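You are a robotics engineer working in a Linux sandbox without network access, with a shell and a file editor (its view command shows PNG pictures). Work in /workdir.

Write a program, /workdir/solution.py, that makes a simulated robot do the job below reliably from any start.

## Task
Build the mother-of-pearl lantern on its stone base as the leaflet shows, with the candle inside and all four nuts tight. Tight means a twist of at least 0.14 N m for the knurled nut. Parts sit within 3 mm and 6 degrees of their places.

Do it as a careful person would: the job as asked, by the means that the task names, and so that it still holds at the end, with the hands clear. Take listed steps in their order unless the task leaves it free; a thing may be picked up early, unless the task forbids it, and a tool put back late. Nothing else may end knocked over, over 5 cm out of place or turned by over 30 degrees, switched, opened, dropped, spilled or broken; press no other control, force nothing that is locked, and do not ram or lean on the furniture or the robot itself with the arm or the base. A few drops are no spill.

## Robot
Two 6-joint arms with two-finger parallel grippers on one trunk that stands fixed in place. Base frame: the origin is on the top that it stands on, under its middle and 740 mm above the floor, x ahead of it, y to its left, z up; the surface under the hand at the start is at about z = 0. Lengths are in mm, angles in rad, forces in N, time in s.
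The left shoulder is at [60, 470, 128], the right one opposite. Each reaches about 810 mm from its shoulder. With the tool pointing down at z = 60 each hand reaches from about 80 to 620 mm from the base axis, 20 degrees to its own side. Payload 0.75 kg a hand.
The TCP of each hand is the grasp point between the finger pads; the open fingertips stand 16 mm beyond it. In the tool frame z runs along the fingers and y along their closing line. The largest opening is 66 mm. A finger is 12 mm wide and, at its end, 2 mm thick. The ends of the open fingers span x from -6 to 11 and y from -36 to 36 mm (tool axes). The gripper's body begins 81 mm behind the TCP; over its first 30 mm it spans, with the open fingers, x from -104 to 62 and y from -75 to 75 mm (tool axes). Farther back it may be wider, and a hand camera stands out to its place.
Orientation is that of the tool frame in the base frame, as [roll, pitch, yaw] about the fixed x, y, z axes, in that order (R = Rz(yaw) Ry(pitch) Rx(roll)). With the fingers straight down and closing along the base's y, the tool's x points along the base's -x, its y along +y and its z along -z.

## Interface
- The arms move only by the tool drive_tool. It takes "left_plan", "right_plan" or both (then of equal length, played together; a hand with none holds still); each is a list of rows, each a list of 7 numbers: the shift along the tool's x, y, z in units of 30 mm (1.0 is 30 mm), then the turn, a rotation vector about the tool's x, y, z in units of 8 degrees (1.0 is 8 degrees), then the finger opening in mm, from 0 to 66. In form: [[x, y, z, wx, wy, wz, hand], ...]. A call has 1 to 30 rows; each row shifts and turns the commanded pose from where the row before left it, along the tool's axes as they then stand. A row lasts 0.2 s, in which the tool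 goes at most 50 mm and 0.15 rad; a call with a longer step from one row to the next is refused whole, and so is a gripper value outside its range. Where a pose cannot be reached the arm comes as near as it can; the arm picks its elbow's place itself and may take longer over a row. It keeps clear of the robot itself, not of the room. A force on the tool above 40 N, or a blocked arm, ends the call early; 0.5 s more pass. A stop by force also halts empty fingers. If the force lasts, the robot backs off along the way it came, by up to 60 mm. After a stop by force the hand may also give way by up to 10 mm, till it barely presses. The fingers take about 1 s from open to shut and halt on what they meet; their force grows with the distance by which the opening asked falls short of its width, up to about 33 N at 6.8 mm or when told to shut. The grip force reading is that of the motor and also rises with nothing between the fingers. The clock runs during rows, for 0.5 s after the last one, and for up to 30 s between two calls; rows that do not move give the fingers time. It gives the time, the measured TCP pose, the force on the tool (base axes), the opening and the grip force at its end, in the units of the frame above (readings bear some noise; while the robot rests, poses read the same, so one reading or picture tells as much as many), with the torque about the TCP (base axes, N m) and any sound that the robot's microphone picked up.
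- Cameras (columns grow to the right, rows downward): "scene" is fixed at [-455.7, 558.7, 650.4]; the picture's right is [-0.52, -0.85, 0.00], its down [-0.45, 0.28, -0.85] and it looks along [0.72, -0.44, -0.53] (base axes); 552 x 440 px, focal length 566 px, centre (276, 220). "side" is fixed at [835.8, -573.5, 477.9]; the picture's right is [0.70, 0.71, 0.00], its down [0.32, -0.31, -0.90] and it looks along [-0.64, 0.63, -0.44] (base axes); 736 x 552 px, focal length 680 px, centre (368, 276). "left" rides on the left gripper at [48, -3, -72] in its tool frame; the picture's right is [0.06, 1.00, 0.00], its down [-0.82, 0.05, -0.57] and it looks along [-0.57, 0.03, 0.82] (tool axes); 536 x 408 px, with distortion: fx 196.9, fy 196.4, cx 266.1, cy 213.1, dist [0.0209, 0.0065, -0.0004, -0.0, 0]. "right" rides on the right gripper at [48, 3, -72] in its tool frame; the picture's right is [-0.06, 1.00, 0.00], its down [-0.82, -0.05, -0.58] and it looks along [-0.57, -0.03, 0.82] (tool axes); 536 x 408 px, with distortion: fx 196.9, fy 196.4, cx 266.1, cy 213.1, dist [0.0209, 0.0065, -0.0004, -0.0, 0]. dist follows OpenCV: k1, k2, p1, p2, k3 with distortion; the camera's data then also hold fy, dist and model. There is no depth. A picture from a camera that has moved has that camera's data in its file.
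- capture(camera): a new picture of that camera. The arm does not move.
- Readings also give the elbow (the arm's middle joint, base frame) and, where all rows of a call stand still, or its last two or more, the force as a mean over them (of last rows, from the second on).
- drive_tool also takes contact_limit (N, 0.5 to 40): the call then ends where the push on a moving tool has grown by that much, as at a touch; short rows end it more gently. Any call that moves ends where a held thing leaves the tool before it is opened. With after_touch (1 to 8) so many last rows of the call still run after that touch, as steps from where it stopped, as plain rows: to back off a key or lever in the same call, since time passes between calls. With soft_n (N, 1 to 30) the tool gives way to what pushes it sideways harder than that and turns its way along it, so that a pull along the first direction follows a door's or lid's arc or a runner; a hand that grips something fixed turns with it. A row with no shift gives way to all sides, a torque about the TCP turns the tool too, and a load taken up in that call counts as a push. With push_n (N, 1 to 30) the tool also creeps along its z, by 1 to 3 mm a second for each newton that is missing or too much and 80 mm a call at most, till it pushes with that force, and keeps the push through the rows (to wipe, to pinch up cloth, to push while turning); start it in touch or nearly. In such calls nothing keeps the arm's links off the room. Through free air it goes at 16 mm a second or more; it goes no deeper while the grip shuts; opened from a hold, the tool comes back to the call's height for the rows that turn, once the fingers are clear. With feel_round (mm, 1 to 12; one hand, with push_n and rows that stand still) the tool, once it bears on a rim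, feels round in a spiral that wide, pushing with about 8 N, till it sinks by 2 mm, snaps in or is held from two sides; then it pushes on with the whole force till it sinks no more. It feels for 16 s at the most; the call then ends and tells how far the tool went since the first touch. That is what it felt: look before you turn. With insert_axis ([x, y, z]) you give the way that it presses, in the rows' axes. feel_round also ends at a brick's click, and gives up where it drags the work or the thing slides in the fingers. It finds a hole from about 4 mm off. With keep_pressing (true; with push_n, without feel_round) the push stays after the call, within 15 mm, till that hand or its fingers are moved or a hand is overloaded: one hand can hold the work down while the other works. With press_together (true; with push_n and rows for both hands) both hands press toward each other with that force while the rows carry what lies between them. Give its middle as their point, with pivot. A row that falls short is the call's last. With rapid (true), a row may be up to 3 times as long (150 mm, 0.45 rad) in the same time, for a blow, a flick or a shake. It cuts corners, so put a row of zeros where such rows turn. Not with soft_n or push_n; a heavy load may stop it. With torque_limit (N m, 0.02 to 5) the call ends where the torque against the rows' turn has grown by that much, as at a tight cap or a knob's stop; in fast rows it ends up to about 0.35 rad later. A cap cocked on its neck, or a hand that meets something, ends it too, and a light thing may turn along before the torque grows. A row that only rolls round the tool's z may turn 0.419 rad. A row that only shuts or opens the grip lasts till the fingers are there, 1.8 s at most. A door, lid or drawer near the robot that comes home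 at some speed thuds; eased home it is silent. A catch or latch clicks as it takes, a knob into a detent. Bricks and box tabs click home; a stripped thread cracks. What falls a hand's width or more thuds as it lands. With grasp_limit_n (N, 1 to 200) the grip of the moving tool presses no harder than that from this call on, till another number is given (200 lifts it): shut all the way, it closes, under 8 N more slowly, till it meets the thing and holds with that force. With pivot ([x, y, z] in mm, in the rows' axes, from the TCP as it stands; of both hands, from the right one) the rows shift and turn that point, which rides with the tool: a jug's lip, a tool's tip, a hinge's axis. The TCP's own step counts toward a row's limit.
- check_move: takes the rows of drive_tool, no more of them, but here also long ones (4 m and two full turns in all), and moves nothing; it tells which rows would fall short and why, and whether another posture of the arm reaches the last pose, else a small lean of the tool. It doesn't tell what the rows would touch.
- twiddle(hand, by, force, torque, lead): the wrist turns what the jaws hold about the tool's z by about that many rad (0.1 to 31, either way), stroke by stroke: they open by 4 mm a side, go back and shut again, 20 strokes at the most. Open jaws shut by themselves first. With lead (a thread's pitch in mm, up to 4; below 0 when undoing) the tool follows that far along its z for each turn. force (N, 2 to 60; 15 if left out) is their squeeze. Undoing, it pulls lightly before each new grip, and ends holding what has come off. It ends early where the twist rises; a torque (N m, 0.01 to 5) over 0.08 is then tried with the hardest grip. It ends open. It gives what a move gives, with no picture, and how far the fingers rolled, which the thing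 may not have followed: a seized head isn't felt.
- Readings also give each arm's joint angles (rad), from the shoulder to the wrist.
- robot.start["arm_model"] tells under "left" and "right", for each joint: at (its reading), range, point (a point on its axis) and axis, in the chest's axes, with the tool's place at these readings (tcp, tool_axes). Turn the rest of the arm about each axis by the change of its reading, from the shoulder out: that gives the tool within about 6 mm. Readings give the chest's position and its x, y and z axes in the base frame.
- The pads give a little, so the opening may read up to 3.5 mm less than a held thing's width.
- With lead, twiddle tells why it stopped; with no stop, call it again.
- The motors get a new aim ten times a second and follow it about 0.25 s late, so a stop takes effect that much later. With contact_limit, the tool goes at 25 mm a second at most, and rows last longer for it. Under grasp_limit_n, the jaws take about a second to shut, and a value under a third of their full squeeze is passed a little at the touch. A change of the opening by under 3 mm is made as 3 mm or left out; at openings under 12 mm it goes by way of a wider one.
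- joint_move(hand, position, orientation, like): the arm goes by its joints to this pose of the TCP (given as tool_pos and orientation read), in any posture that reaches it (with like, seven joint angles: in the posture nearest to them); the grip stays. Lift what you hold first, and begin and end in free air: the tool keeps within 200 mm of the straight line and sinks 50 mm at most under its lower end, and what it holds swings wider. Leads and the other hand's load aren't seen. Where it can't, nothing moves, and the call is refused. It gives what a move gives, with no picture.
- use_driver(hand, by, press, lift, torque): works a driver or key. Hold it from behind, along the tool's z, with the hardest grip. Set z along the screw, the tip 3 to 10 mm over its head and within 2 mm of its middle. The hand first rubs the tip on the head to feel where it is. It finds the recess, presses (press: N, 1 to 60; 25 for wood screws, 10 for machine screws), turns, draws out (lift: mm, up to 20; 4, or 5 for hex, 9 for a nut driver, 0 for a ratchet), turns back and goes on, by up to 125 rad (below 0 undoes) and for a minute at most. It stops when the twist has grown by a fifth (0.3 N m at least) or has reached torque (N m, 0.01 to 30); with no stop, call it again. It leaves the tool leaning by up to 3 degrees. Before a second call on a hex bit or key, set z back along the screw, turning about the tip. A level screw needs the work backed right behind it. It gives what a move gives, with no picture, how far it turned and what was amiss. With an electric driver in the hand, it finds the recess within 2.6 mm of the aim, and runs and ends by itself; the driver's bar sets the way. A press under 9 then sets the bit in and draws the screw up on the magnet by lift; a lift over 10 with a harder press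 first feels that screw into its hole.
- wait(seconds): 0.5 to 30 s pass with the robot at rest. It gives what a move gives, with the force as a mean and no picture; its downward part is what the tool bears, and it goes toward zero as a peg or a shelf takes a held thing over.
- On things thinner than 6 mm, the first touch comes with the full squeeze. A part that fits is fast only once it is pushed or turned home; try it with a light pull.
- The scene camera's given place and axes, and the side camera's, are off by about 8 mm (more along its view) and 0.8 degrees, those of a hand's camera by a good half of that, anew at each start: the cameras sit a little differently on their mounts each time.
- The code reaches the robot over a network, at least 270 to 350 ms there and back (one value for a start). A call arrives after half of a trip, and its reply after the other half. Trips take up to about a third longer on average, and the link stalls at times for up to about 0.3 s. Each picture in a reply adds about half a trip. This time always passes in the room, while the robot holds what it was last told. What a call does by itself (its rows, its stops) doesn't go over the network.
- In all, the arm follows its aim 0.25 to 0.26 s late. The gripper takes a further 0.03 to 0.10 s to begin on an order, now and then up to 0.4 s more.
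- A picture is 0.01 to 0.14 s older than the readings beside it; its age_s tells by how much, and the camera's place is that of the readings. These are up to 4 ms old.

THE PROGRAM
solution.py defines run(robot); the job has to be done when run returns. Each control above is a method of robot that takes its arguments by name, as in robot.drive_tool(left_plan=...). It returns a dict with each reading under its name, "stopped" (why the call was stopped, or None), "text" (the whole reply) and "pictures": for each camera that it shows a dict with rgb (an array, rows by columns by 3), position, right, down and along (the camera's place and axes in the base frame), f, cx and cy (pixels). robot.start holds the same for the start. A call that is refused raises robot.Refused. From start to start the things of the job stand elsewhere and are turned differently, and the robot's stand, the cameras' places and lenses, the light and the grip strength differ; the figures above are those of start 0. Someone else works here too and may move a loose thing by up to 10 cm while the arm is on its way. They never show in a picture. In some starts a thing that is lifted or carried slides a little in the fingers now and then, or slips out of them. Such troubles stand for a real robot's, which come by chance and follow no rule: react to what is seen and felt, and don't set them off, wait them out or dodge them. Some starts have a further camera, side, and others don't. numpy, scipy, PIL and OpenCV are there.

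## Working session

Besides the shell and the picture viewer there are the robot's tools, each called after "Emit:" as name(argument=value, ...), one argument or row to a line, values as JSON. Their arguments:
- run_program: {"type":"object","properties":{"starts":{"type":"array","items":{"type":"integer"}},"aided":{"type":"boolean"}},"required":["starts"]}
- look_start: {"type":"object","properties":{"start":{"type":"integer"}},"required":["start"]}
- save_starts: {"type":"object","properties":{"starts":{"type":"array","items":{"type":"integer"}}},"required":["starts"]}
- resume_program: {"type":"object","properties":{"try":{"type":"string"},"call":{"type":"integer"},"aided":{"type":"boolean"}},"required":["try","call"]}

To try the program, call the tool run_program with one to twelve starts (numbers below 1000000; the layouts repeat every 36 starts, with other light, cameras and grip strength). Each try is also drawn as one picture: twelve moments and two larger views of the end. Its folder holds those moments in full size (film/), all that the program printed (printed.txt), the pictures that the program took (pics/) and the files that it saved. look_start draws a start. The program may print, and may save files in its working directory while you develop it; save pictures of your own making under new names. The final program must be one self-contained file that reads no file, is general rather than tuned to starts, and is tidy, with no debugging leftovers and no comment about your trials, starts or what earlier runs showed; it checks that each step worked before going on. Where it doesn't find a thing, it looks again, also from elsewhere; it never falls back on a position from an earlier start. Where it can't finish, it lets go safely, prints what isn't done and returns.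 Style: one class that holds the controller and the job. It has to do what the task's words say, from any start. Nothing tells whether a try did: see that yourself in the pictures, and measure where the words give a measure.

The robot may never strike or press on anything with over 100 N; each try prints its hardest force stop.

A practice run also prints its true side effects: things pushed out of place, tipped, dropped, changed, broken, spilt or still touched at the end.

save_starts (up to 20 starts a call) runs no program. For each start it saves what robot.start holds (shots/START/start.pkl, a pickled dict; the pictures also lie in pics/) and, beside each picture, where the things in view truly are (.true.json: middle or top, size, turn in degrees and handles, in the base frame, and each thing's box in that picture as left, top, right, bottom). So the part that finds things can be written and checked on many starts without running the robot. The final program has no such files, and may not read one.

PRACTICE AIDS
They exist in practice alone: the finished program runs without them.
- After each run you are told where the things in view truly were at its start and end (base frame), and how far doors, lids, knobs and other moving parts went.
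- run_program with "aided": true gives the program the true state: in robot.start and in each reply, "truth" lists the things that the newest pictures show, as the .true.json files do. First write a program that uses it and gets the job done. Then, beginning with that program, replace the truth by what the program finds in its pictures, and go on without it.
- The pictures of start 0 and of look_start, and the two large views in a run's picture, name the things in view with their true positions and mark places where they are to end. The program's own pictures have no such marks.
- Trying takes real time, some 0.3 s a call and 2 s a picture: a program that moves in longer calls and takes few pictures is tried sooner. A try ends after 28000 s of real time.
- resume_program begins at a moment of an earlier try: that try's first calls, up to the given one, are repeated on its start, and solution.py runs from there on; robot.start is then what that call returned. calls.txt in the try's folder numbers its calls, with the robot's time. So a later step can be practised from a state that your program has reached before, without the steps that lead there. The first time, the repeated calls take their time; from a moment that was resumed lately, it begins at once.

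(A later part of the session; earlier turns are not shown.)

```bash
cd /workdir && cat src/c_pictures.py src/d_filter.py
```

```text
# ---------------------------------------------------------------- pictures

def camera_pose(picture):
    pose = shift(*picture["position"])
    u, _, v = np.linalg.svd(np.column_stack([picture["right"], picture["down"], picture["along"]]))
    pose[:3, :3] = u @ v
    return pose


def develop(picture):
    """Straightens a picture and rates each pixel's likeness to each material."""
    lens = np.array([[picture["f"], 0, picture["cx"]], [0, picture.get("fy", picture["f"]), picture["cy"]], [0, 0, 1]])
    height, width = picture["rgb"].shape[:2]
    u, v = cv2.initUndistortRectifyMap(lens, np.array(picture.get("dist", [0] * 5), float), None, lens,
                                       (width, height), cv2.CV_32FC1)
    rgb = cv2.remap(np.asarray(picture["rgb"], np.float32), u, v, cv2.INTER_CUBIC, borderMode=cv2.BORDER_REPLICATE)
    red, green, blue = cv2.split(np.log(np.maximum(cv2.GaussianBlur(rgb, (0, 0), 0.7), 0) + 8))
    tones = np.stack([red - blue, red - green, green])
    grey = (abs(tones[0] - 0.05) < 0.15) & (abs(tones[1]) < 0.1) & (green > 4.7)
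    table = np.median(tones[:, grey], 1) if grey.sum() > 2000 else (0.05, 0.0, 5.3)
    warmth, red_part, light = (tone - float(middle) for tone, middle in zip(tones, table))
    tones = warmth, red_part / np.maximum(warmth, 0.1), light
    likeness = np.zeros((len(COLOURS) + 1, height, width), np.float32)
    for material, ranges in COLOURS.items():
        inside = [np.minimum(tone - low, high - tone) / soft for tone, (low, high), soft in zip(tones, ranges, (0.16, 0.08, 0.3))]
        likeness[material] = np.clip(np.minimum.reduce(inside) + 0.5, 0, 1)
    return Record(rgb=rgb, likeness=likeness, valid=(u > 1) & (u < width - 2) & (v > 3) & (v < height - 2),
                  focal=lens.diagonal()[:2], centre=lens[:2, 2], size=np.array([width, height]))


def project(view, points):
    return view.centre + view.focal * points[..., :2] / np.maximum(points[..., 2:], 1e-3)


def pixel(view, places):
    """Row and column indices of picture places, kept within the picture."""
    index = np.clip(np.rint(places), 0, view.size - 1).astype(int)
    return index[..., 1], index[..., 0]


def cast(view, places, scene):
    """Depth and material of what (shape, pose in the camera) pairs show at picture places."""
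    rays = np.c_[(places - view.centre) / view.focal, np.ones(len(places))]
    units = rays / norm(rays, axis=1, keepdims=True)
    depth, material = np.full(len(rays), np.inf), np.full(len(rays), ANY)
    for form, pose in scene:
        eye = -pose[:3, 3] @ pose[:3, :3]
        for piece in form.solids:
            towards = pose[:3, :3] @ (piece.centre - eye)
            clear = towards @ towards - piece.radius ** 2
            near = np.flatnonzero(units @ towards > (np.sqrt(clear) if clear > 0 else -np.inf))
            if len(near):
                slope = piece.planes[:, :3] @ (rays[near] @ pose[:3, :3]).T
                slope[abs(slope) < 1e-9] = 1e-9
                cross = -(piece.planes[:, :3] @ eye + piece.planes[:, 3])[:, None] / slope
                enter, leave = np.where(slope < 0, cross, -1e9).max(0), np.where(slope > 0, cross, 1e9).min(0)
                hit = (enter > 0) & (enter < leave) & (enter < depth[near])
                depth[near[hit]], material[near[hit]] = enter[hit], piece.material
    return depth, material


def paint(view, scene, canvas, origin=(0, 0), scale=1.0):
    """Draws the materials of (shape, pose in the camera) pairs, later ones on top."""
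    for form, pose in scene:
        for piece in form.solids:
            corners = carry(pose, piece.corners)
            if corners[:, 2].min() < 5:
                corners = carry(pose, piece.rim)
                corners = corners[corners[:, 2] > 5]
            if len(corners) > 2:
                hull = cv2.convexHull(np.rint((project(view, corners) - origin) * scale * 16).astype(np.int32))
                cv2.fillConvexPoly(canvas, hull, int(piece.material), cv2.LINE_8, 4)
    return canvas


def edge_samples(view, form, pose):
    """Points along a shape's edges, some 5 pixels apart: their places, normals, weights and play by a bevel."""
    edges = carry(pose, outline_from(form, inv(pose)[:3, 3]))
    span = edges[:, 1] - edges[:, 0]
    counts = np.clip(norm(span, axis=1) * view.focal[0] / np.maximum(edges[:, :, 2].mean(1), 30) / 5, 1, 40).astype(int)
    which = np.repeat(np.arange(len(edges)), counts)
    share = (np.arange(len(which)) - np.repeat(np.cumsum(counts) - counts, counts) + 0.5) / counts[which]
    points = edges[which, 0] + share[:, None] * span[which]
    places = project(view, points)
    along = (project(view, points + 0.01 * span[which] / counts[which, None]) - places) * 100
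    length = norm(along, axis=1) + 1e-9
    keep = ((points[:, 2] > 15) & (length > 0.5) & (places > 2).all(1) & (places < view.size - 3).all(1)
            & view.valid[pixel(view, places)])
    normals = np.c_[-along[:, 1], along[:, 0]] / length[:, None]
    plays = form.bevel * np.outer(np.sign((points - pose[:3, 3]) @ pose[:3, 1]), pose[:3, 1])
    return points[keep], places[keep], normals[keep], np.minimum(length[keep] / 5, 1), plays[keep]


def edge_candidates(view, places, normals, sides, reach):
    """Offsets and merits of the likeliest edges across each sample, given the materials on its two sides."""
    steps = np.arange(-reach - 3, reach + 3.1, 0.5)
    across = places[:, None] + steps[:, None] * normals[:, None]
    profile = 0
    for aside in (-1.3, 0, 1.3):
        where = (across + aside * normals[:, None, ::-1] * [1, -1]).astype(np.float32)
        profile = profile + cv2.remap(view.rgb, where, None, cv2.INTER_CUBIC, borderMode=cv2.BORDER_REPLICATE) / 3
    slope = norm(cv2.filter2D(profile, -1, np.array([[-0.1, -0.35, -0.5, 0, 0.5, 0.35, 0.1]]) * 2 / 3), axis=2)
    index = pixel(view, across)
    before, after = (view.likeness[(side[:, None], *index)] for side in sides)
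    unlike_table = (sides != SHELL)[:, :, None]
    fit_before = np.where(sides[0][:, None] == ANY, 1 - after * unlike_table[1], before)[:, :-8]
    fit_after = np.where(sides[1][:, None] == ANY, 1 - before * unlike_table[0], after)[:, 8:]
    left, middle, right = slope[:, 3:-5], slope[:, 4:-4], slope[:, 5:-3]
    merit = ((middle > left) & (middle >= right)) * view.valid[index][:, 4:-4] * middle ** 2 / (middle ** 2 + 12 ** 2)
    merit = merit * (0.3 + 0.7 * fit_before) * (0.3 + 0.7 * fit_after)
    offsets = steps[4:-4] + 0.25 * np.clip((left - right) / (left - 2 * middle + right - 1e-6), -1, 1)
    best = np.argsort(-merit, axis=1)[:, :3 + int(reach) // 5]
    return np.take_along_axis(offsets, best, 1), np.take_along_axis(merit, best, 1)


def settle_edges(edges, guess, blurs):
    """Moves an estimate (in units of its own spread) to where the edges agree; gives it with its worth."""
    for blur in blurs:
        miss = edges.offsets - (edges.gain @ guess)[:, None]
        votes = edges.merits * np.exp(-0.5 * (miss / blur) ** 2)
        total = votes.sum(1) + 0.12
        weight = edges.weights / total / max(blur, 0.8) ** 2
        certainty = np.eye(len(guess)) + edges.gain.T @ (edges.gain * (weight * votes.sum(1))[:, None])
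        guess = guess + np.linalg.solve(certainty, edges.gain.T @ (weight * (votes * miss).sum(1)) - guess)
    return Record(guess=guess, certainty=certainty, support=votes.max(1),
                  worth=edges.weights @ np.log(total) - 0.5 * guess @ guess)


def match_edges(edges, spread, rng):
    """The best agreement of the edges within the estimate's spread (in pixels)."""
    starts = np.zeros((1, edges.gain.shape[1]))
    blur = float(np.clip(spread / 3, 1.2, 3.5))
    if spread > 1.2:
        _, sizes, ways = np.linalg.svd(edges.gain, full_matrices=False)
        ways = ways[:max(1, (sizes / np.sqrt(len(edges.gain)) > blur / 3).sum())]
        trials = rng.normal(0, 1.3, (600, len(ways))) @ ways
        some = slice(None, None, len(edges.gain) // 150 + 1)
        miss = edges.offsets[some] - (trials @ edges.gain[some].T)[:, :, None]
        worth = np.log((edges.merits[some] * np.exp(-0.5 * (miss / blur) ** 2)).max(2) + 0.12) @ edges.weights[some]
        starts = np.vstack([starts, trials[np.argsort(0.3 * (trials ** 2).sum(1) - worth)[:5]]])
    return max((settle_edges(edges, start, np.geomspace(blur, 0.7, 9)) for start in starts), key=lambda fit: fit.worth)



BORDER = 60


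def unexplained(view, scene):
    """At half size and with a border: how much each pixel speaks for each material, and where nothing known is."""
    size = tuple(view.size // 2)
    free = (cv2.dilate(paint(view, scene, np.zeros(size[::-1], np.uint8), 0.5, 0.5), np.ones((3, 3))) == 0) & view.valid[::2, ::2]
    evidence = np.array([1.6 * cv2.resize(layer, size, interpolation=cv2.INTER_AREA) - 0.6 for layer in view.likeness])
    return np.pad(evidence * free, ((0, 0), (BORDER, BORDER), (BORDER, BORDER))), np.pad(free, BORDER)


def rate_pose(view, search, pose):
    """How well a thing in a pose covers its materials, with bare table around it; up to 1."""
    pose = search.to_camera @ pose
    places = project(view, carry(pose, search.corners)) / 2 + BORDER
    left, top = np.clip(places.min(0) - 4, 0, np.array(search.free.shape[::-1]) - 1).astype(int)
    right, bottom = np.clip(places.max(0) + 6, (left + 1, top + 1), search.free.shape[::-1]).astype(int)
    drawn = paint(view, [(form, pose @ slot) for form, slot in search.members],
                  np.zeros((bottom - top, right - left), np.uint8), (np.array([left, top]) - BORDER) * 2 + 0.5, 0.5)
    window, free = search.evidence[:, top:bottom, left:right], search.free[top:bottom, left:right]
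    sums = np.bincount(drawn.ravel(), np.take_along_axis(window, drawn[None], 0).ravel(), len(window))
    counts = np.bincount(drawn[free], minlength=len(window))
    counts[search.telling] = np.count_nonzero(drawn == search.telling)
    if counts[search.telling] < 6:
        return -1.0
    roots = np.sqrt(counts[1:])
    around = (cv2.dilate(drawn, np.ones((7, 7))) > 0) & (cv2.dilate(drawn, np.ones((3, 3))) == 0)
    bare = window[TABLE][around].sum() / max(around.sum(), 1)
    return (sums[1:] / np.maximum(roots, 1)).sum() / roots.sum() - 0.45 * (1 - bare)


def best_poses(view, search, rest, turns):
    """The best rated poses of a thing that rests on the table in a given way."""
    def pose_at(place):
        return shift(*place[:2]) @ spin(2, place[2]) @ rest

    def climb(place, worth):
        stride = np.array([grid / 2, grid / 2, 7 * DEG])
        while stride[0] > 1:
            tries = [place + sign * step for step in np.diag(stride)[:3 if len(turns) > 1 else 2] for sign in (-1, 1)]
            rates = [rate_pose(view, search, pose_at(other)) for other in tries]
            if max(rates) > worth + 1e-3:
                worth, place = max(rates), tries[int(np.argmax(rates))]
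            else:
                stride = stride / 2
        return worth, pose_at(place)

    form = search.members[0][0]
    mark = max((piece for piece in form.solids if piece.material == search.telling), key=lambda piece: piece.radius)
    grid = float(np.clip(mark.radius / 3, 7, 22))
    spots = np.mgrid[-20:720:grid, -740:740:grid].reshape(2, -1).T
    marks = carry(search.to_camera, level(spots, carry(rest, mark.centre)[2]))
    rows, columns = pixel(view, project(view, marks))
    smooth = cv2.blur(np.maximum(search.evidence[search.telling], 0), (int(grid / 2) | 1,) * 2)
    spots = spots[(smooth[rows // 2 + BORDER, columns // 2 + BORDER] > 0.3) & (marks[:, 2] > 60) & (norm(marks, axis=1) < 600)
                  & (rows % (view.size[1] - 1) > 0) & (columns % (view.size[0] - 1) > 0)]
    seeds = np.reshape([(*(spot - carry(spin(2, turn) @ rest, mark.centre)[:2]), turn)
                        for spot in spots for turn in turns], (-1, 3))
    rates = np.array([rate_pose(view, search, pose_at(seed)) for seed in seeds])
    found = []
    while len(found) < 4 and len(seeds) and rates.max() > 0.05:
        seed = seeds[rates.argmax()]
        found.append(climb(seed, rates.max()))
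        rates[norm(seeds[:, :2] - seed[:2], axis=1) < 1.5 * grid] = -1
    return found

# ---------------------------------------------------------------- the robot and its job

MOUNT, OFFSET, FLEX, WANDER = slice(0, 6), slice(6, 12), slice(12, 18), slice(18, 24)
ARM_SPREAD = np.r_[[5.0] * 3, [0.6 * DEG] * 3, np.array([0.6, 1.0, 1.5, 2.5, 2.5, 2.5]) * DEG,
                   np.array([0, 2.0, 3.5, 12.0, 12.0, 0]) * DEG, np.array([0.6, 0.8, 1.0, 1.5, 1.5, 1.5]) * 1e-3]
PATIENCE = 24  # steps without progress before the job is given up; a setback counts three

Trouble = RuntimeError


class LanternBuilder:
    """Controls both arms and builds the lantern."""

    def __init__(self, robot):
        self.robot = robot
        self.reading = robot.start
        self.rng = np.random.default_rng(0)
        self.covariance = np.zeros((0, 0))
        self.bodies = []
        self.arms = {side: self.new_arm(side) for side in SHOULDERS}
        for kind in LOOKS:
            for _ in PARTS[kind].seats if kind in PARTS else [None]:
                self.new_body(kind)
        self.base = self.all("base")[0]
        for kind, (held, _, _) in RACKS.items():
            for part, slot in zip(self.all(held), rack_slots(kind)):
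                part.parent, part.local = self.all(kind)[0], slot
                self.covariance[part.states, part.states] = np.square([0.5, 0.5, 0.1, 0.5 * DEG, 0.3 * DEG, 0.5 * DEG])

    # ---- what is known about the arms and the things

    def new_states(self, spread):
        first = len(self.covariance)
        self.covariance = np.pad(self.covariance, (0, len(spread)))
        states = np.arange(first, first + len(spread))
        self.covariance[states, states] = np.square(spread)
        return states

    def new_arm(self, side):
        joints = self.read_joints(side)
        return Record(name=side, kind="arm", side=side, states=self.new_states(ARM_SPREAD), errors=np.zeros(len(ARM_SPREAD)),
                      joints=joints, looked_from=joints, opening=66.0, grip=66.0, held=None, parked=False,
                      clear_above=0.0,
                      aim=None, way=np.zeros(6), leads=LEADS.copy(), lead_doubt=np.array([LEAD_SPREAD ** 2] * 6),
                      travelled=[], mount=CAMERA_MOUNTS[side])

    def new_body(self, kind):
        self.bodies.append(Record(name=f"{kind} {len(self.all(kind)) + 1}", kind=kind, form=SHAPES[kind], parent=None, local=None,
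                                  states=self.new_states(np.zeros(6)), share=None, seat=None, last=None, width=0, gate=0.0,
                                  regrip=False, handled=0, slack=False))

    def read_joints(self, side):
        return np.delete(self.reading[side + "_joint angles"], 2) * JOINT_SIGNS[side]

    @staticmethod
    def joint_errors(arm, joints):
        return arm.errors[OFFSET] + arm.errors[WANDER] + arm.errors[FLEX] * gravity_load(chain(arm.side, joints))

    def hand_pose(self, arm, joints):
        return chain(arm.side, joints + self.joint_errors(arm, joints))[6]

    def pose(self, thing):
        """The true pose of a hand or a body, as far as it is known."""
        if thing is None:
            return np.eye(4)
        if thing.kind == "arm":
            return self.hand_pose(thing, thing.joints)
        return self.pose(thing.parent) @ thing.local

    def camera(self, arm):
        return self.pose(arm) @ arm.mount @ motion(arm.errors[MOUNT])

    def sensitivity(self, thing):
        """How a hand or a body moves with each of the filter's states."""
        rows = np.zeros((6, len(self.covariance)))
        if thing is not None and thing.kind == "arm":
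            frames = chain(thing.side, thing.joints)
            rows[:, thing.states[OFFSET]] = rows[:, thing.states[WANDER]] = twists = joint_twists(frames)
            rows[:, thing.states[FLEX]] = twists * gravity_load(frames)
        elif thing is not None:
            rows += self.sensitivity(thing.parent)
            rows[:, thing.states] = adjoint(self.pose(thing))
        return rows

    def locate(self, body, parent, pose, spread, axes=None):
        """Starts a body's estimate afresh; the spread (mm and degrees) is along the axes of a given pose."""
        body.parent, body.local = parent, inv(self.pose(parent)) @ pose
        self.covariance[body.states, :] = self.covariance[:, body.states] = 0
        self.loosen(body, spread, axes)

    def loosen(self, body, spread, axes=None):
        pose = self.pose(body)
        axes = shift(*carry(pose, body.form.centre)) if axes is None else axes
        root = adjoint(inv(pose) @ axes) * np.multiply(spread, [1, 1, 1, DEG, DEG, DEG])
        self.covariance[np.ix_(body.states, body.states)] += root @ root.T

    def known(self):
        return [body for body in self.bodies
                if body.local is not None and (body.parent is None or getattr(body.parent, "local", 0) is not None)]

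    def belief(self):
        return (self.covariance.copy(), [arm.errors for arm in self.arms.values()],
                [(body.parent, body.local) for body in self.bodies])

    def believe(self, belief, correction=None):
        """Goes back to an earlier belief, with a correction of all states."""
        self.covariance = belief[0].copy()
        correction = np.zeros(len(self.covariance)) if correction is None else correction
        for arm, errors in zip(self.arms.values(), belief[1]):
            arm.errors = errors + correction[arm.states]
        for body, (parent, local) in zip(self.bodies, belief[2]):
            body.parent, body.local = parent, None if local is None else local @ motion(correction[body.states])

    def age(self, arm):
        """Forgets the arm's passing errors as it moves on."""
        keep = 0.95 * np.exp(-norm(arm.joints - arm.looked_from) / 0.6)
        states = arm.states[WANDER]
        arm.errors = np.r_[arm.errors[:WANDER.start], keep * arm.errors[WANDER]]
        self.covariance[states, :] *= keep
        self.covariance[:, states] *= keep
        self.covariance[states, states] += (1 - keep ** 2) * ARM_SPREAD[WANDER] ** 2
        arm.looked_from = arm.joints

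    # ---- seeing

    @staticmethod
    def fingers(arm, opening=None):
        """The fingers, as bodies that ride on the hand."""
        half = (arm.opening if opening is None else opening) / 2
        return [Record(kind="finger", form=form, parent=arm, local=shift(y=sign * half)) for sign, form in FINGERS.items()]

    def other(self, arm):
        return next(other for other in self.arms.values() if other is not arm)

    def limb(self, arm):
        """An arm from its elbow on, as bodies."""
        forearm = Record(kind="forearm", form=FOREARM_SHAPE, parent=None, local=chain(arm.side, arm.joints)[3])
        return [forearm, Record(kind="palm", form=PALM, parent=arm, local=shift())] + self.fingers(arm)

    def in_sight(self, view):
        return self.known() + self.limb(self.other(view.arm)) + self.fingers(view.arm)

    def scene(self, view, bodies):
        to_camera = inv(self.camera(view.arm))
        return [(body.form, to_camera @ self.pose(body)) for body in bodies]

    def measure(self, view, bodies, roots):
        """The bodies' visible edges, their candidates in the picture and how they move with the estimate."""
        samples = [edge_samples(view, form, pose) for form, pose in self.scene(view, bodies)]
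        owner = np.repeat(np.arange(len(bodies)), [len(sample[0]) for sample in samples])
        points, places, normals, weights, plays = (np.concatenate(column) for column in zip(*samples))
        depth, material = cast(view, np.vstack([places, places - 2 * normals, places + 2 * normals]),
                               self.scene(view, self.in_sight(view)))
        depth, sides = depth.reshape(3, -1), material.reshape(3, -1)[1:]
        seen = (depth[0] > points[:, 2] - 1) & (depth[1:].min(0) > points[:, 2] - 25)
        if weights[seen].sum() < 3:
            return None
        owner, points, places, normals, weights = (a[seen] for a in (owner, points, places, normals, weights))
        pull = normals * view.focal / points[:, 2:]
        pull = np.c_[pull, -(pull * points[:, :2]).sum(1) / points[:, 2]]
        gain = np.c_[np.einsum("ni,nik->nk", np.c_[pull, np.cross(points, pull)], roots[owner]), (pull * plays[seen]).sum(1)]
        spread = float(np.percentile(norm(gain, axis=1), 90))
        return Record(owner=owner, places=places, normals=normals, sides=sides[:, seen], weights=weights, gain=gain, spread=spread)

    def fit(self, view, bodies, least=0.25):
        """Corrects the estimate by the bodies' edges, if enough of them are found.

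        Gives the share of the expected edges that was found, or None where too few are in view.
        """
        arm, before = view.arm, self.belief()
        camera = self.camera(arm)
        own = self.sensitivity(arm)
        own[:, arm.states[MOUNT]] = adjoint(camera)
        relative = np.vstack([adjoint(inv(camera)) @ (self.sensitivity(arm if body.kind == "finger" else body) - own)
                              for body in bodies])
        sizes, ways = np.linalg.eigh(relative @ self.covariance @ relative.T)
        sizes, ways = np.sqrt(sizes[sizes > 1e-9]), ways[:, sizes > 1e-9]
        roots, spill = (ways * sizes).reshape(len(bodies), 6, -1), self.covariance @ relative.T @ ways / sizes
        guess = np.zeros(len(sizes) + 1)
        for body in bodies:
            body.share = None
        for attempt in range(4):
            edges = self.measure(view, bodies, roots)
            if edges is None:
                self.believe(before)
                return None
            reach = min(int(3 * edges.spread) + 3, 36) if attempt == 0 else 4
            edges.offsets, edges.merits = edge_candidates(view, edges.places, edges.normals, edges.sides, reach)
            edges.offsets += (edges.gain[:, :-1] @ guess[:-1])[:, None]
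            match = (settle_edges(edges, guess, np.geomspace(1.5, 0.7, 6)) if attempt
                     else match_edges(edges, edges.spread, self.rng))
            moved, guess = abs(edges.gain @ (match.guess - guess)).max(), match.guess
            self.believe(before, spill @ guess[:-1])
            if moved < 1.2:
                break
        support = match.support / np.array([body.form.contrast for body in bodies])[edges.owner]
        share = edges.weights @ support / edges.weights.sum()
        for index, body in enumerate(bodies):
            weights = edges.weights * (edges.owner == index)
            body.share = weights @ support / weights.sum() if weights.sum() > 3 else None
        self.trace(view, bodies, edges, match, share)  # DEV
        if share < least:
            self.believe(before)
        else:
            self.covariance -= spill @ (np.eye(len(sizes)) - inv(match.certainty)[:-1, :-1]) @ spill.T
            self.covariance = (self.covariance + self.covariance.T) / 2
        return share
```

```bash
cd /workdir && cat src/e_seeing.py src/f_motion.py
```

```text
    def all(self, kind):
        return [body for body in self.bodies if body.kind == kind]

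    def group(self, body):
        """A body with all that stands in it."""
        return [body] + [child for child in self.bodies if child.parent is body]

    def stand(self, body, pose, spread, turn):
        """Notes a thing as standing on the table."""
        is_round = len(LOOKS[body.kind][1]) == 1 and abs(pose[2, 2]) > 0.99
        self.locate(body, None, pose, [spread, spread, 0, 0, 0, 0 if is_round else turn])

    def lose(self, body):
        body.last, body.parent, body.local, body.seat, body.gate = self.pose(body), None, None, None, 0.0

    def revisit(self, view):
        """Puts the estimate of an arm back to where it took a picture."""
        view.arm.joints, view.arm.opening = view.joints, view.opening
        self.age(view.arm)

    def look(self, arm):
        """Takes a picture with a hand and corrects the estimate by all that is known in it."""
        picture = self.robot.capture(camera=arm.side)["pictures"][arm.side]
        view = develop(picture)
        view.arm, view.opening = arm, arm.opening
        view.joints = joints_for(arm.side, camera_pose(picture) @ inv(arm.mount))
        self.revisit(view)
        self.learn_leads(arm)
        arm.travelled = []
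        self.fit(view, self.fingers(arm))
        if arm.held and arm.held.kind in PLATES:
            self.fit(view, [arm.held])
        elif arm.held:
            self.fit_held(view, arm.held)
        for body in self.known():
            if body.parent is None:
                self.loosen(body, [0.1, 0.1, 0, 0, 0, 0.03])
                self.fit(view, self.group(body))
        if self.other(arm).held:
            self.fit_held(view, self.other(arm).held)
        self.keep(view)  # DEV
        return view

    def fit_held(self, view, part):
        """Follows a part that may have slid between the fingers."""
        before, fits = self.belief(), []
        for slide, swing in ((1.0, 1.5), (5, 8)):
            self.believe(before)
            self.loosen(part, [slide, 0.1, slide, 0.2, swing, 0.2], self.pose(part.parent))
            fits.append((self.fit(view, [part]) or 0, self.belief()))
        part.share, best = fits[1] if fits[1][0] > 1.25 * fits[0][0] else fits[0]
        self.believe(best)

    def sightings(self, view, body):
        """The poses on the table in which a thing best explains what is left of a picture."""
        members = [(body.form, shift())] + [(child.form, child.local) for child in self.group(body)[1:]]
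        search = Record(members=members, telling=LOOKS[body.kind][0], to_camera=inv(self.camera(view.arm)),
                        corners=np.vstack([carry(slot, form.corners) for form, slot in members]))
        search.evidence, search.free = unexplained(view, self.scene(view, self.in_sight(view)))
        found = []
        for rest in RESTS[body.kind]:
            turns = np.array(LOOKS[body.kind][1] if abs(rest[2, 2]) > 0.99 else range(0, 360, 30)) * DEG
            if body.last is not None and body.kind not in PARTS:
                turns = step_of(body.last)[5] + np.arange(-40, 41, 20) * DEG
            found += best_poses(view, search, rest, turns)
        return found

    def discover(self, views, body):
        """Tries to find a thing anywhere in some pictures, and to confirm it by its edges in all of them."""
        found, now = [], [(arm, arm.joints, arm.opening) for arm in self.arms.values()]
        for view in views:
            self.revisit(view)
            found += [(worth, pose, view) for worth, pose in self.sightings(view, body)]
            if sum(worth > 0.7 for worth, _, _ in found) > 1:
                break
        before = self.belief()
        for worth, pose, first in sorted(found, key=lambda sighting: -sighting[0])[:5]:
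            if worth < 0.25:
                break
            self.stand(body, pose, 6, 4)
            shares = []
            for view in [first] + [view for view in views if view is not first]:
                self.revisit(view)
                shares.append(self.fit(view, self.group(body)))
            self.note("discover", body.name, pose[:3, 3].round(), "worth %.2f" % worth, [round(float(s), 2) for s in shares if s])  # DEV
            if (shares[0] or 0) > 0.3 and np.median([share for share in shares if share is not None]) > 0.3:
                break
            self.believe(before)
        for arm, joints, opening in now:
            arm.joints, arm.opening = joints, opening
        return body.local is not None

    def look_from(self, arm, place):
        """The view from a pose about the shoulder, as a list that is empty if the hand does not get there."""
        try:
            self.call_on(arm)
            self.travel(arm, outward_pose(arm.side, *place), 66)
        except Trouble as trouble:
            print(f"A view is left out: {trouble}.")
            return []
        return [self.look(arm)]

    def survey(self, again=False):
        """Looks over the whole table with both hands, from other poses each time, and finds what is not known."""
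        views = []
        for arm in self.arms.values():
            for place in SURVEY:
                views += self.look_from(arm, place + again * self.rng.uniform([-50, 0, 0, -5, -60], [0, 15, 20, 5, 60]))
        for body in self.bodies:
            if body.local is None:
                self.discover(views, body)

    def find_again(self, body, views=()):
        """Looks for a lost thing around its last place, and then everywhere."""
        if self.discover(views, body):
            return
        if body.last is not None:
            arm = min(self.arms.values(), key=lambda arm: norm(body.last[:2, 3] - SHOULDERS[arm.side][:2]))
            x, y = (body.last[:2, 3] - SHOULDERS[arm.side][:2]) * [1, JOINT_SIGNS[arm.side][0]]
            reach, azimuth, views = np.hypot(x, y), np.arctan2(y, x) / DEG, []
            for nearer, roll in ((0, 0), (60, 60), (60, -60)):
                tilt = np.clip((reach - 480) / 6, -5, 25)
                views += self.look_from(arm, (np.clip(reach - nearer, 200, 480), max(azimuth, -5), 250, tilt, roll))
                if self.discover(views, body):
                    return
        self.survey(again=True)
        if body.local is None:
            raise Trouble(f"the {body.kind} is not to be seen")

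    # ---- moving

    def order(self, name, arm, **arguments):
        """One call of the robot for an arm; gives why it was stopped, if it was."""
        self.reading = getattr(self.robot, name)(**arguments)
        arm.joints, arm.travelled = self.read_joints(arm.side), []
        arm.opening = self.reading[arm.side + "_opening"]
        return self.reading["stopped"]

    @staticmethod
    def command_for(arm, joints):
        aim = joints + (arm.leads * lead_terms(arm.side, joints, arm.way)).sum(1)
        aim[2] = max(aim[2], ELBOW_BEND + 0.12)
        return aim

    @staticmethod
    def learn_leads(arm):
        """Learns sag and friction from where the joints came to rest, of those that travelled one way at the end."""
        terms = lead_terms(arm.side, arm.joints, arm.way)
        for j in arm.travelled:
            doubt = arm.lead_doubt[j] + np.diag([0.5e-3, 0, 0.4e-3, 0]) ** 2
            gain = doubt @ terms[j] / (terms[j] @ doubt @ terms[j] + 2.5e-3 ** 2)
            arm.leads[j] += gain * np.clip(arm.aim[j] - arm.joints[j] - arm.leads[j] @ terms[j], -8e-3, 8e-3)
            arm.lead_doubt[j] = doubt - np.outer(gain, terms[j] @ doubt)

    def restate(self, arm):
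        """Sets the arm's command outright; a long series of rows lets it drift."""
        tool = chain(arm.side, arm.aim)[6]
        try:
            self.order("joint_move", arm, hand=arm.side, position=tool[:3, 3].tolist(),
                       orientation=Rotation.from_matrix(tool[:3, :3]).as_euler("xyz").tolist(),
                       like=np.insert(arm.aim * JOINT_SIGNS[arm.side], 2, 0).tolist())
        except self.robot.Refused as refusal:
            print(f"The {arm.side} arm keeps its command: {refusal}")

    def take_over(self, arm, joints):
        """Gives an arm whose command is not known a new one."""
        arm.way = np.zeros(6)
        arm.aim = self.command_for(arm, joints)
        self.restate(arm)

    def check_hold(self, arm):
        """Notes a held part as lost if the fingers have closed on nothing."""
        part = arm.held
        if part and arm.opening < part.width / 2:
            arm.held = None
            self.lose(part)
            raise Trouble(f"the {part.kind} slipped out of the fingers")

    def follow(self, arm, path, opening=None, learn=True):
        """Drives through joint readings, one a row, with the command led by what sag and friction take."""
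        arm.grip = arm.grip if opening is None else float(opening)
        rows, last, start = [], arm.joints, arm.joints
        for joints in path:
            moved = abs(joints - last) > 1e-3
            arm.way, last = np.where(moved, np.sign(joints - last), arm.way), np.where(moved, joints, last)
            aim = self.command_for(arm, joints)
            poses = [chain(arm.side, between)[6]
                     for between in np.linspace(arm.aim, aim, int(stride_between(arm.side, arm.aim, aim) / 31) + 2)]
            rows += [[*(step_of(inv(a) @ b) / ([30] * 3 + [8 * DEG] * 3)).tolist(), arm.grip] for a, b in zip(poses, poses[1:])]
            arm.aim = aim
        for first in range(0, len(rows), 30):
            stopped = self.order("drive_tool", arm, **{arm.side + "_plan": rows[first:first + 30]})
            if stopped:
                self.note("STOP", stopped, self.pose(arm)[:3, 3].round())  # DEV
                self.take_over(arm, arm.joints)
                self.set_grip(arm, arm.grip)
            self.check_hold(arm)
            if stopped:
                raise Trouble(f"the {arm.side} arm was stopped: {stopped}")
        self.tally(arm, start, path, learn)  # DEV
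        if learn:
            arm.travelled = np.flatnonzero((arm.joints - ([start] * 5 + list(path))[-6]) * arm.way > 3e-3)

    def relax(self, arm):
        """Takes the lead for friction off the command, so that the arm rests without strain."""
        arm.way = np.zeros(6)
        self.follow(arm, [arm.joints], learn=False)

    def set_grip(self, arm, opening):
        arm.grip = float(opening)
        self.order("drive_tool", arm, **{arm.side + "_plan": [[0.0] * 6 + [arm.grip]] * 2})

    def joints_to(self, arm, tool):
        """The joint readings at which the hand truly has a pose."""
        joints = joints_for(arm.side, tool)
        return joints - self.joint_errors(arm, joints - self.joint_errors(arm, joints))

    def glide(self, arm, tool, stride=10, learn=True):
        """Moves the hand straight to a pose, slowing down toward its end."""
        start = self.pose(arm)
        step = step_of(inv(start) @ tool)
        count = int(1.5 * max(norm(step[:3]), 220 * norm(step[3:])) / stride) + 2
        shares = np.sin(np.arange(1, count + 1) / count * np.pi / 2)
        self.follow(arm, [self.joints_to(arm, start @ motion(share * step)) for share in shares], learn=learn)

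    def wiggle(self, arm, tool, radius, twist):
        """Presses toward a pose while circling about it, wider and then narrower."""
        angles = np.arange(1, 29) * 2 * np.pi / 7
        sizes = np.sin(np.pi * (angles / angles[-1]) ** 1.4)
        around = [shift(*tool[:3, 3]) @ shift(size * radius * np.cos(angle), size * radius * np.sin(angle))
                  @ spin(2, size * twist * np.sin(0.7 * angle)) @ shift(*-tool[:3, 3]) for size, angle in zip(sizes, angles)]
        self.follow(arm, [self.joints_to(arm, change @ tool) for change in around], learn=False)

    def obstacles(self, but=None, extra=()):
        room = [(FIXTURES, shift()), (WALL, shift(y=100 if self.base.local is None else self.base.local[1, 3]))]
        return pack(room + [(body.form, self.pose(body)) for body in self.known() + list(extra) if body is not but])

    def hand(self, arm, opening, part=None):
        return pack([(PALM, shift())] + [(body.form, body.local) for body in self.fingers(arm, opening) + [part] if body])

    def travel(self, arm, tool, opening=None):
        """Moves the hand to a pose by the lowest way that keeps clear of all things, drawn in if need be."""
        self.restate(arm)
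        world, goal = self.obstacles(arm.held, self.limb(self.other(arm))), self.joints_to(arm, tool)
        hand = self.hand(arm, max(arm.opening, opening or 0), arm.held)

        def room(joints):
            pose = self.hand_pose(arm, joints)
            return clearance(hand, pose, world, min(25, carry(pose, hand.corners)[:, 2].min()))

        ends, best = (room(arm.joints), room(goal)), None
        detours = sorted(itertools.product((0, 40, 90, 150, 220), repeat=2), key=sum)
        for inward, rises in itertools.product((0, 120), detours):
            corners = [arm.joints, raised(arm.side, arm.joints, rises[0]), raised(arm.side, goal, rises[1]), goal]
            if inward:
                corners[2:2] = [raised(arm.side, corner, 0, inward) for corner in corners[1:3]]
            path = np.vstack([arm.joints] + [np.linspace(a, b, int(stride_between(arm.side, a, b) / 7) + 2)[1:]
                                             for a, b in zip(corners, corners[1:]) if a is not b])
            gone = 7 * np.arange(len(path))
            needs = np.minimum(20, np.minimum(ends[0] + 0.15 * gone, ends[1] + 0.15 * gone[::-1]) - 2)
            rooms, lack = np.zeros(len(path)), 0
            for index in np.argsort(np.arange(len(path)) % 4, kind="stable"):
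                rooms[index] = room(path[index])
                lack = max(lack, (needs[index] - rooms[index]) / max(needs[index], 3))
                if best and lack >= best.lack:
                    break
            else:
                best = Record(path=path, rooms=rooms, lack=lack)
            if best.lack <= 0:
                break
        if best.lack > 0.7:
            raise Trouble(f"the {arm.side} hand has no free way")
        rows, index = [], 0
        while index < len(best.path) - 1:
            index += int(np.clip(min(best.rooms[index:index + 5].min() / 6, 1 + index, (len(best.path) - index) / 2), 1, 4))
            rows.append(best.path[index])
        self.follow(arm, rows, opening)

    def park(self, arm):
        if not arm.parked:
            self.travel(arm, outward_pose(arm.side, *PARKED))
            arm.parked = True

    def call_on(self, arm):
        """Clears the table for an arm."""
        self.park(self.other(arm))
        arm.parked = False

    def watch(self, arm, depth):
        """Brings the free hand's camera to face the plate that an arm is about to lower by some depth."""
        helper, plate = self.other(arm), self.pose(arm.held)
        sweep = [(body.form, shift(z=-z) @ self.pose(body)) for body in self.limb(arm) for z in (0, depth)]
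        worlds, hand, options = (pack(sweep), self.obstacles()), self.hand(helper, 66), []
        homeward = np.arctan2(*(plate[:2, 3] - SHOULDERS[helper.side][:2])[::-1])
        for aside, dip, distance, roll in itertools.product(range(-45, 46, 15), (15, 30, 45), (210, 250, 290, 330), range(0, 360, 30)):
            sight = shift(*plate[:3, 3]) @ spin(2, homeward + aside * DEG) @ spin(1, (90 + dip) * DEG)
            tool = sight @ spin(2, roll * DEG) @ shift(z=-distance) @ spin(1, 18 * DEG) @ shift(*-helper.mount[:3, 3])
            joints = joints_for(helper.side, tool)
            if np.minimum(joints - JOINT_LOW, JOINT_HIGH - joints).min() > 0.15:
                facing = abs(sight[:3, 2] @ plate[:3, 1])
                options.append((distance / max(facing, 0.05) + 25 * norm(joints[3:] - helper.joints[3:]), tool))
        for _, tool in sorted(options, key=lambda option: option[0]):
            if carry(tool, hand.corners)[:, 2].min() > 90 and all(
                    clearance(hand, tool, world, room) >= room for world, room in zip(worlds, (45, 25))):
                helper.parked = False
                self.travel(helper, tool, 66)
                return [helper]
        return []
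```

```bash
cd /workdir && cat src/g_planning.py
```

```text
    # ---- planning

    @staticmethod
    def station(part, parent, local, world, gate=0.0, seat=None, lean=shift(), cost=0.0):
        """A place where a hand may take a part or leave it; the opening that leads there lies `gate` above it."""
        return Record(part=part, parent=parent, local=local, world=world, gate=gate, rise=max(gate + 14, 40 * (seat is None)),
                      seat=seat, lean=lean, cost=cost, holds={})

    def place_of(self, station):
        """The pose of a station, in line with the parts that guide a part into it."""
        guides = self.all(PARTS[station.part.kind].guide) if station.parent is self.base else []
        slips = [guide.local[:2, 3] - PARTS[guide.kind].seats[guide.seat][:2, 3] for guide in guides
                 if guide.seat is not None and norm(guide.local[:2, 3] - station.local[:2, 3]) < 50]
        return self.pose(station.parent) @ shift(*np.mean(slips or [(0, 0)], 0)) @ station.local

    def is_free(self, parent, local, but):
        point = (self.pose(parent) @ local)[:3, 3]
        return all(norm(self.pose(body)[:3, 3] - point) > 12 for body in self.known()
                   if body is not but and (body.kind == but.kind or body.kind in PLATES))

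    def best_hold(self, arm, grasp, station):
        """The cheapest way for a grasp to serve a station, among the part's equal turns, or None."""
        rules, options, seated = PARTS[station.part.kind], [], station.seat is not None
        if seated and station.part.kind == "nut" and (grasp.tool[2, 2] > -0.995 or norm(grasp.tool[:2, 3]) > 3.5):
            return None
        place = self.place_of(station)
        for like in np.array(rules.likes) @ station.lean:
            tool = place @ like @ grasp.tool
            if tool[2, 2] < -0.45:
                joints = np.array([self.joints_to(arm, shift(z=z) @ tool) for z in (0, station.rise)])
                spare = np.minimum(joints - JOINT_LOW, JOINT_HIGH - joints).min(0)
                if spare.min() > 0:
                    strain = np.maximum(1 - spare / [0.2, 0.2, 0.3, 0.3, 0.2, 0.3], 0) ** 2 @ [1, 1, 2, 1, 1, 1]
                    options.append((strain + 0.3 * joints[0, 3] ** 2 + 0.12 * joints[0, 5] ** 2, like, tool))
        best, hand = None, options and self.hand(arm, grasp.width + 10 if seated else grasp.opening)
        for cost, like, tool in sorted(options, key=lambda option: option[0]):
            if best and cost >= best.cost:
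                break
            forearm = chain(arm.side, joints_for(arm.side, tool))[3]
            if tool[2, 2] > -0.9 and clearance(FOREARM_PACK, forearm, station.world, 15) < 15:
                continue
            for drop in range(0, 1 + rules.drop * seated, 2):
                room = 8 if carry(tool, hand.corners)[:, 2].min() > 0.5 else 0
                for z in np.arange(drop, station.rise + 12, 12):
                    room = clearance(hand, shift(z=z) @ tool, station.world, room) if room > 1 else room
                total = station.cost + cost + (8 - room) ** 2 / 16 + drop / 4
                if room > 1 and (not best or total < best.cost):
                    best = Record(arm=arm, grasp=grasp, station=station, like=like, drop=drop, cost=total)
                if room >= 8:
                    break
        return best

    def hold_at(self, station, arm, grasp):
        if (arm.side, id(grasp)) not in station.holds:
            station.holds[arm.side, id(grasp)] = self.best_hold(arm, grasp, station)
        return station.holds[arm.side, id(grasp)]

    def holds_at(self, station, awkward=False):
        choice = PARTS[station.part.kind].grasps + SPARE_GRASPS[station.part.kind] * awkward
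        holds = (self.hold_at(station, arm, grasp) for arm in self.arms.values() for grasp in choice)
        return [hold for hold in holds if hold]

    def takes_of(self, parts, awkward=False):
        """The holds that take any of some parts; awkward ones use spare grasps, and may tip the part as they close."""
        takes = []
        for part in parts:
            world = self.obstacles(part)
            for tip in (0, -1, 1) if awkward else (0,):
                lean = shift(z=12) @ spin(0, tip * (4 if part.parent else 9) * DEG) @ shift(z=-12)
                takes += self.holds_at(self.station(part, None, self.pose(part), world, part.gate, None, lean, 1.5 * abs(tip)), awkward)
        return takes

    def cheapest_move(self, takes, stations):
        """Of some holds that take a part, the cheapest that can also leave it at one of some stations."""
        pairs = ((take, self.hold_at(station, take.arm, take.grasp)) for take in takes for station in stations)
        moves = [Record(take=take, leave=leave, cost=6 + take.grasp.cost + take.cost + leave.cost) for take, leave in pairs if leave]
        return min(moves, key=lambda move: move.cost, default=None)

    def free_seats(self, part, world):
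        """The seats that are open to a part; a nut may lean a little for a far rod."""
        rules = PARTS[part.kind]
        return [self.station(part, self.base, local, world, rules.gate, seat, spin(1, -lean * DEG), lean / 3)
                for seat, local in enumerate(rules.seats) if self.is_free(self.base, local, part)
                for lean in ((0, 2, 4, 6, 8) if part.kind == "nut" else (0,))]

    def slot_stops(self, part, world):
        """Where a plate can wait upright: in the lantern on a panel, or in a rack."""
        for panel in self.all("panel"):
            if panel.seat is not None and self.is_free(self.base, PARTS["pane"].seats[panel.seat], part):
                yield [self.station(part, self.base, PARTS["pane"].seats[panel.seat], world, PARTS["pane"].gate)]
        for rack in self.all("panel rack") + self.all("pane rack"):
            yield [self.station(part, rack, slot, world, RACK_DEPTH) for slot in rack_slots(rack.kind)
                   if self.is_free(rack, slot, part)]

    def crowded(self, part):
        """The obstacles as they will be once the lantern stands."""
        return self.obstacles(part, [Record(kind="lantern", form=FINISHED, parent=self.base, local=shift())])

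    def table_stops(self, part):
        """Places on the bare table that both hands reach, the handiest first, each with the part's turns."""
        world = self.crowded(part)
        probe = pack([(shape(prism(circle(4, count=4), 1, 60, ANY)), shift())])
        size = norm(part.form.corners[:, :2], axis=1).max()
        spots = np.mgrid[60:470:20, -260:261:20].reshape(2, -1).T
        far = np.max([norm(spots - shoulder[:2], axis=1) for shoulder in SHOULDERS.values()], 0)
        spots, far = spots[far < 650], far[far < 650]
        rooms = np.array([clearance(probe, shift(*spot), world, size + 60) for spot in spots]) - size
        merits = np.where(rooms > 8, rooms - np.maximum(far - 520, 0) / 2, -np.inf)
        while np.isfinite(merits.max()):
            spot = spots[merits.argmax()]
            merits[norm(spots - spot, axis=1) < 35] = -np.inf
            yield [self.station(part, None, shift(*spot) @ turn, world)
                   for turn in turns_about_z(12)[:max(12 // len(PARTS[part.kind].likes), 1)]]

    def plan(self, part, takes):
        """The first move of the cheapest way from some holds to a free seat, by way of a stop if need be."""
        world = self.obstacles(part)
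        seats = self.free_seats(part, world)
        best = None if part.regrip else self.cheapest_move(takes, seats)
        places = self.slot_stops(part, world) if part.kind in PLATES else self.table_stops(part)
        for count, stops in enumerate(() if best and best.cost < 13 else places):
            if count > (5 if best else 25):
                break
            for stop in stops:
                first = self.cheapest_move(takes, [stop])
                onward = first and self.cheapest_move(self.holds_at(stop), seats)
                if onward and (not best or first.cost + onward.cost < best.cost):
                    best = Record(take=first.take, leave=first.leave, cost=first.cost + onward.cost)
        return best

    def next_take(self, loose):
        """The move that brings one of some loose parts on. A seated pane may move on to a seat that no loose one gets to."""
        loose = [part for part in loose if part.parent is self.base] or loose
        stranded = [part for part in loose if not self.takes_of([part])]
        movable = [pane for pane in self.all("pane") if pane.kind == loose[0].kind and pane.seat is not None and pane.handled < 2]
        for parts, awkward in ((stranded, True), (loose, False), (loose, True), (movable, False)):
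            move = parts and self.plan(loose[0] if parts is movable else parts[0], self.takes_of(parts, awkward))
            if move:
                return move
        return None
```

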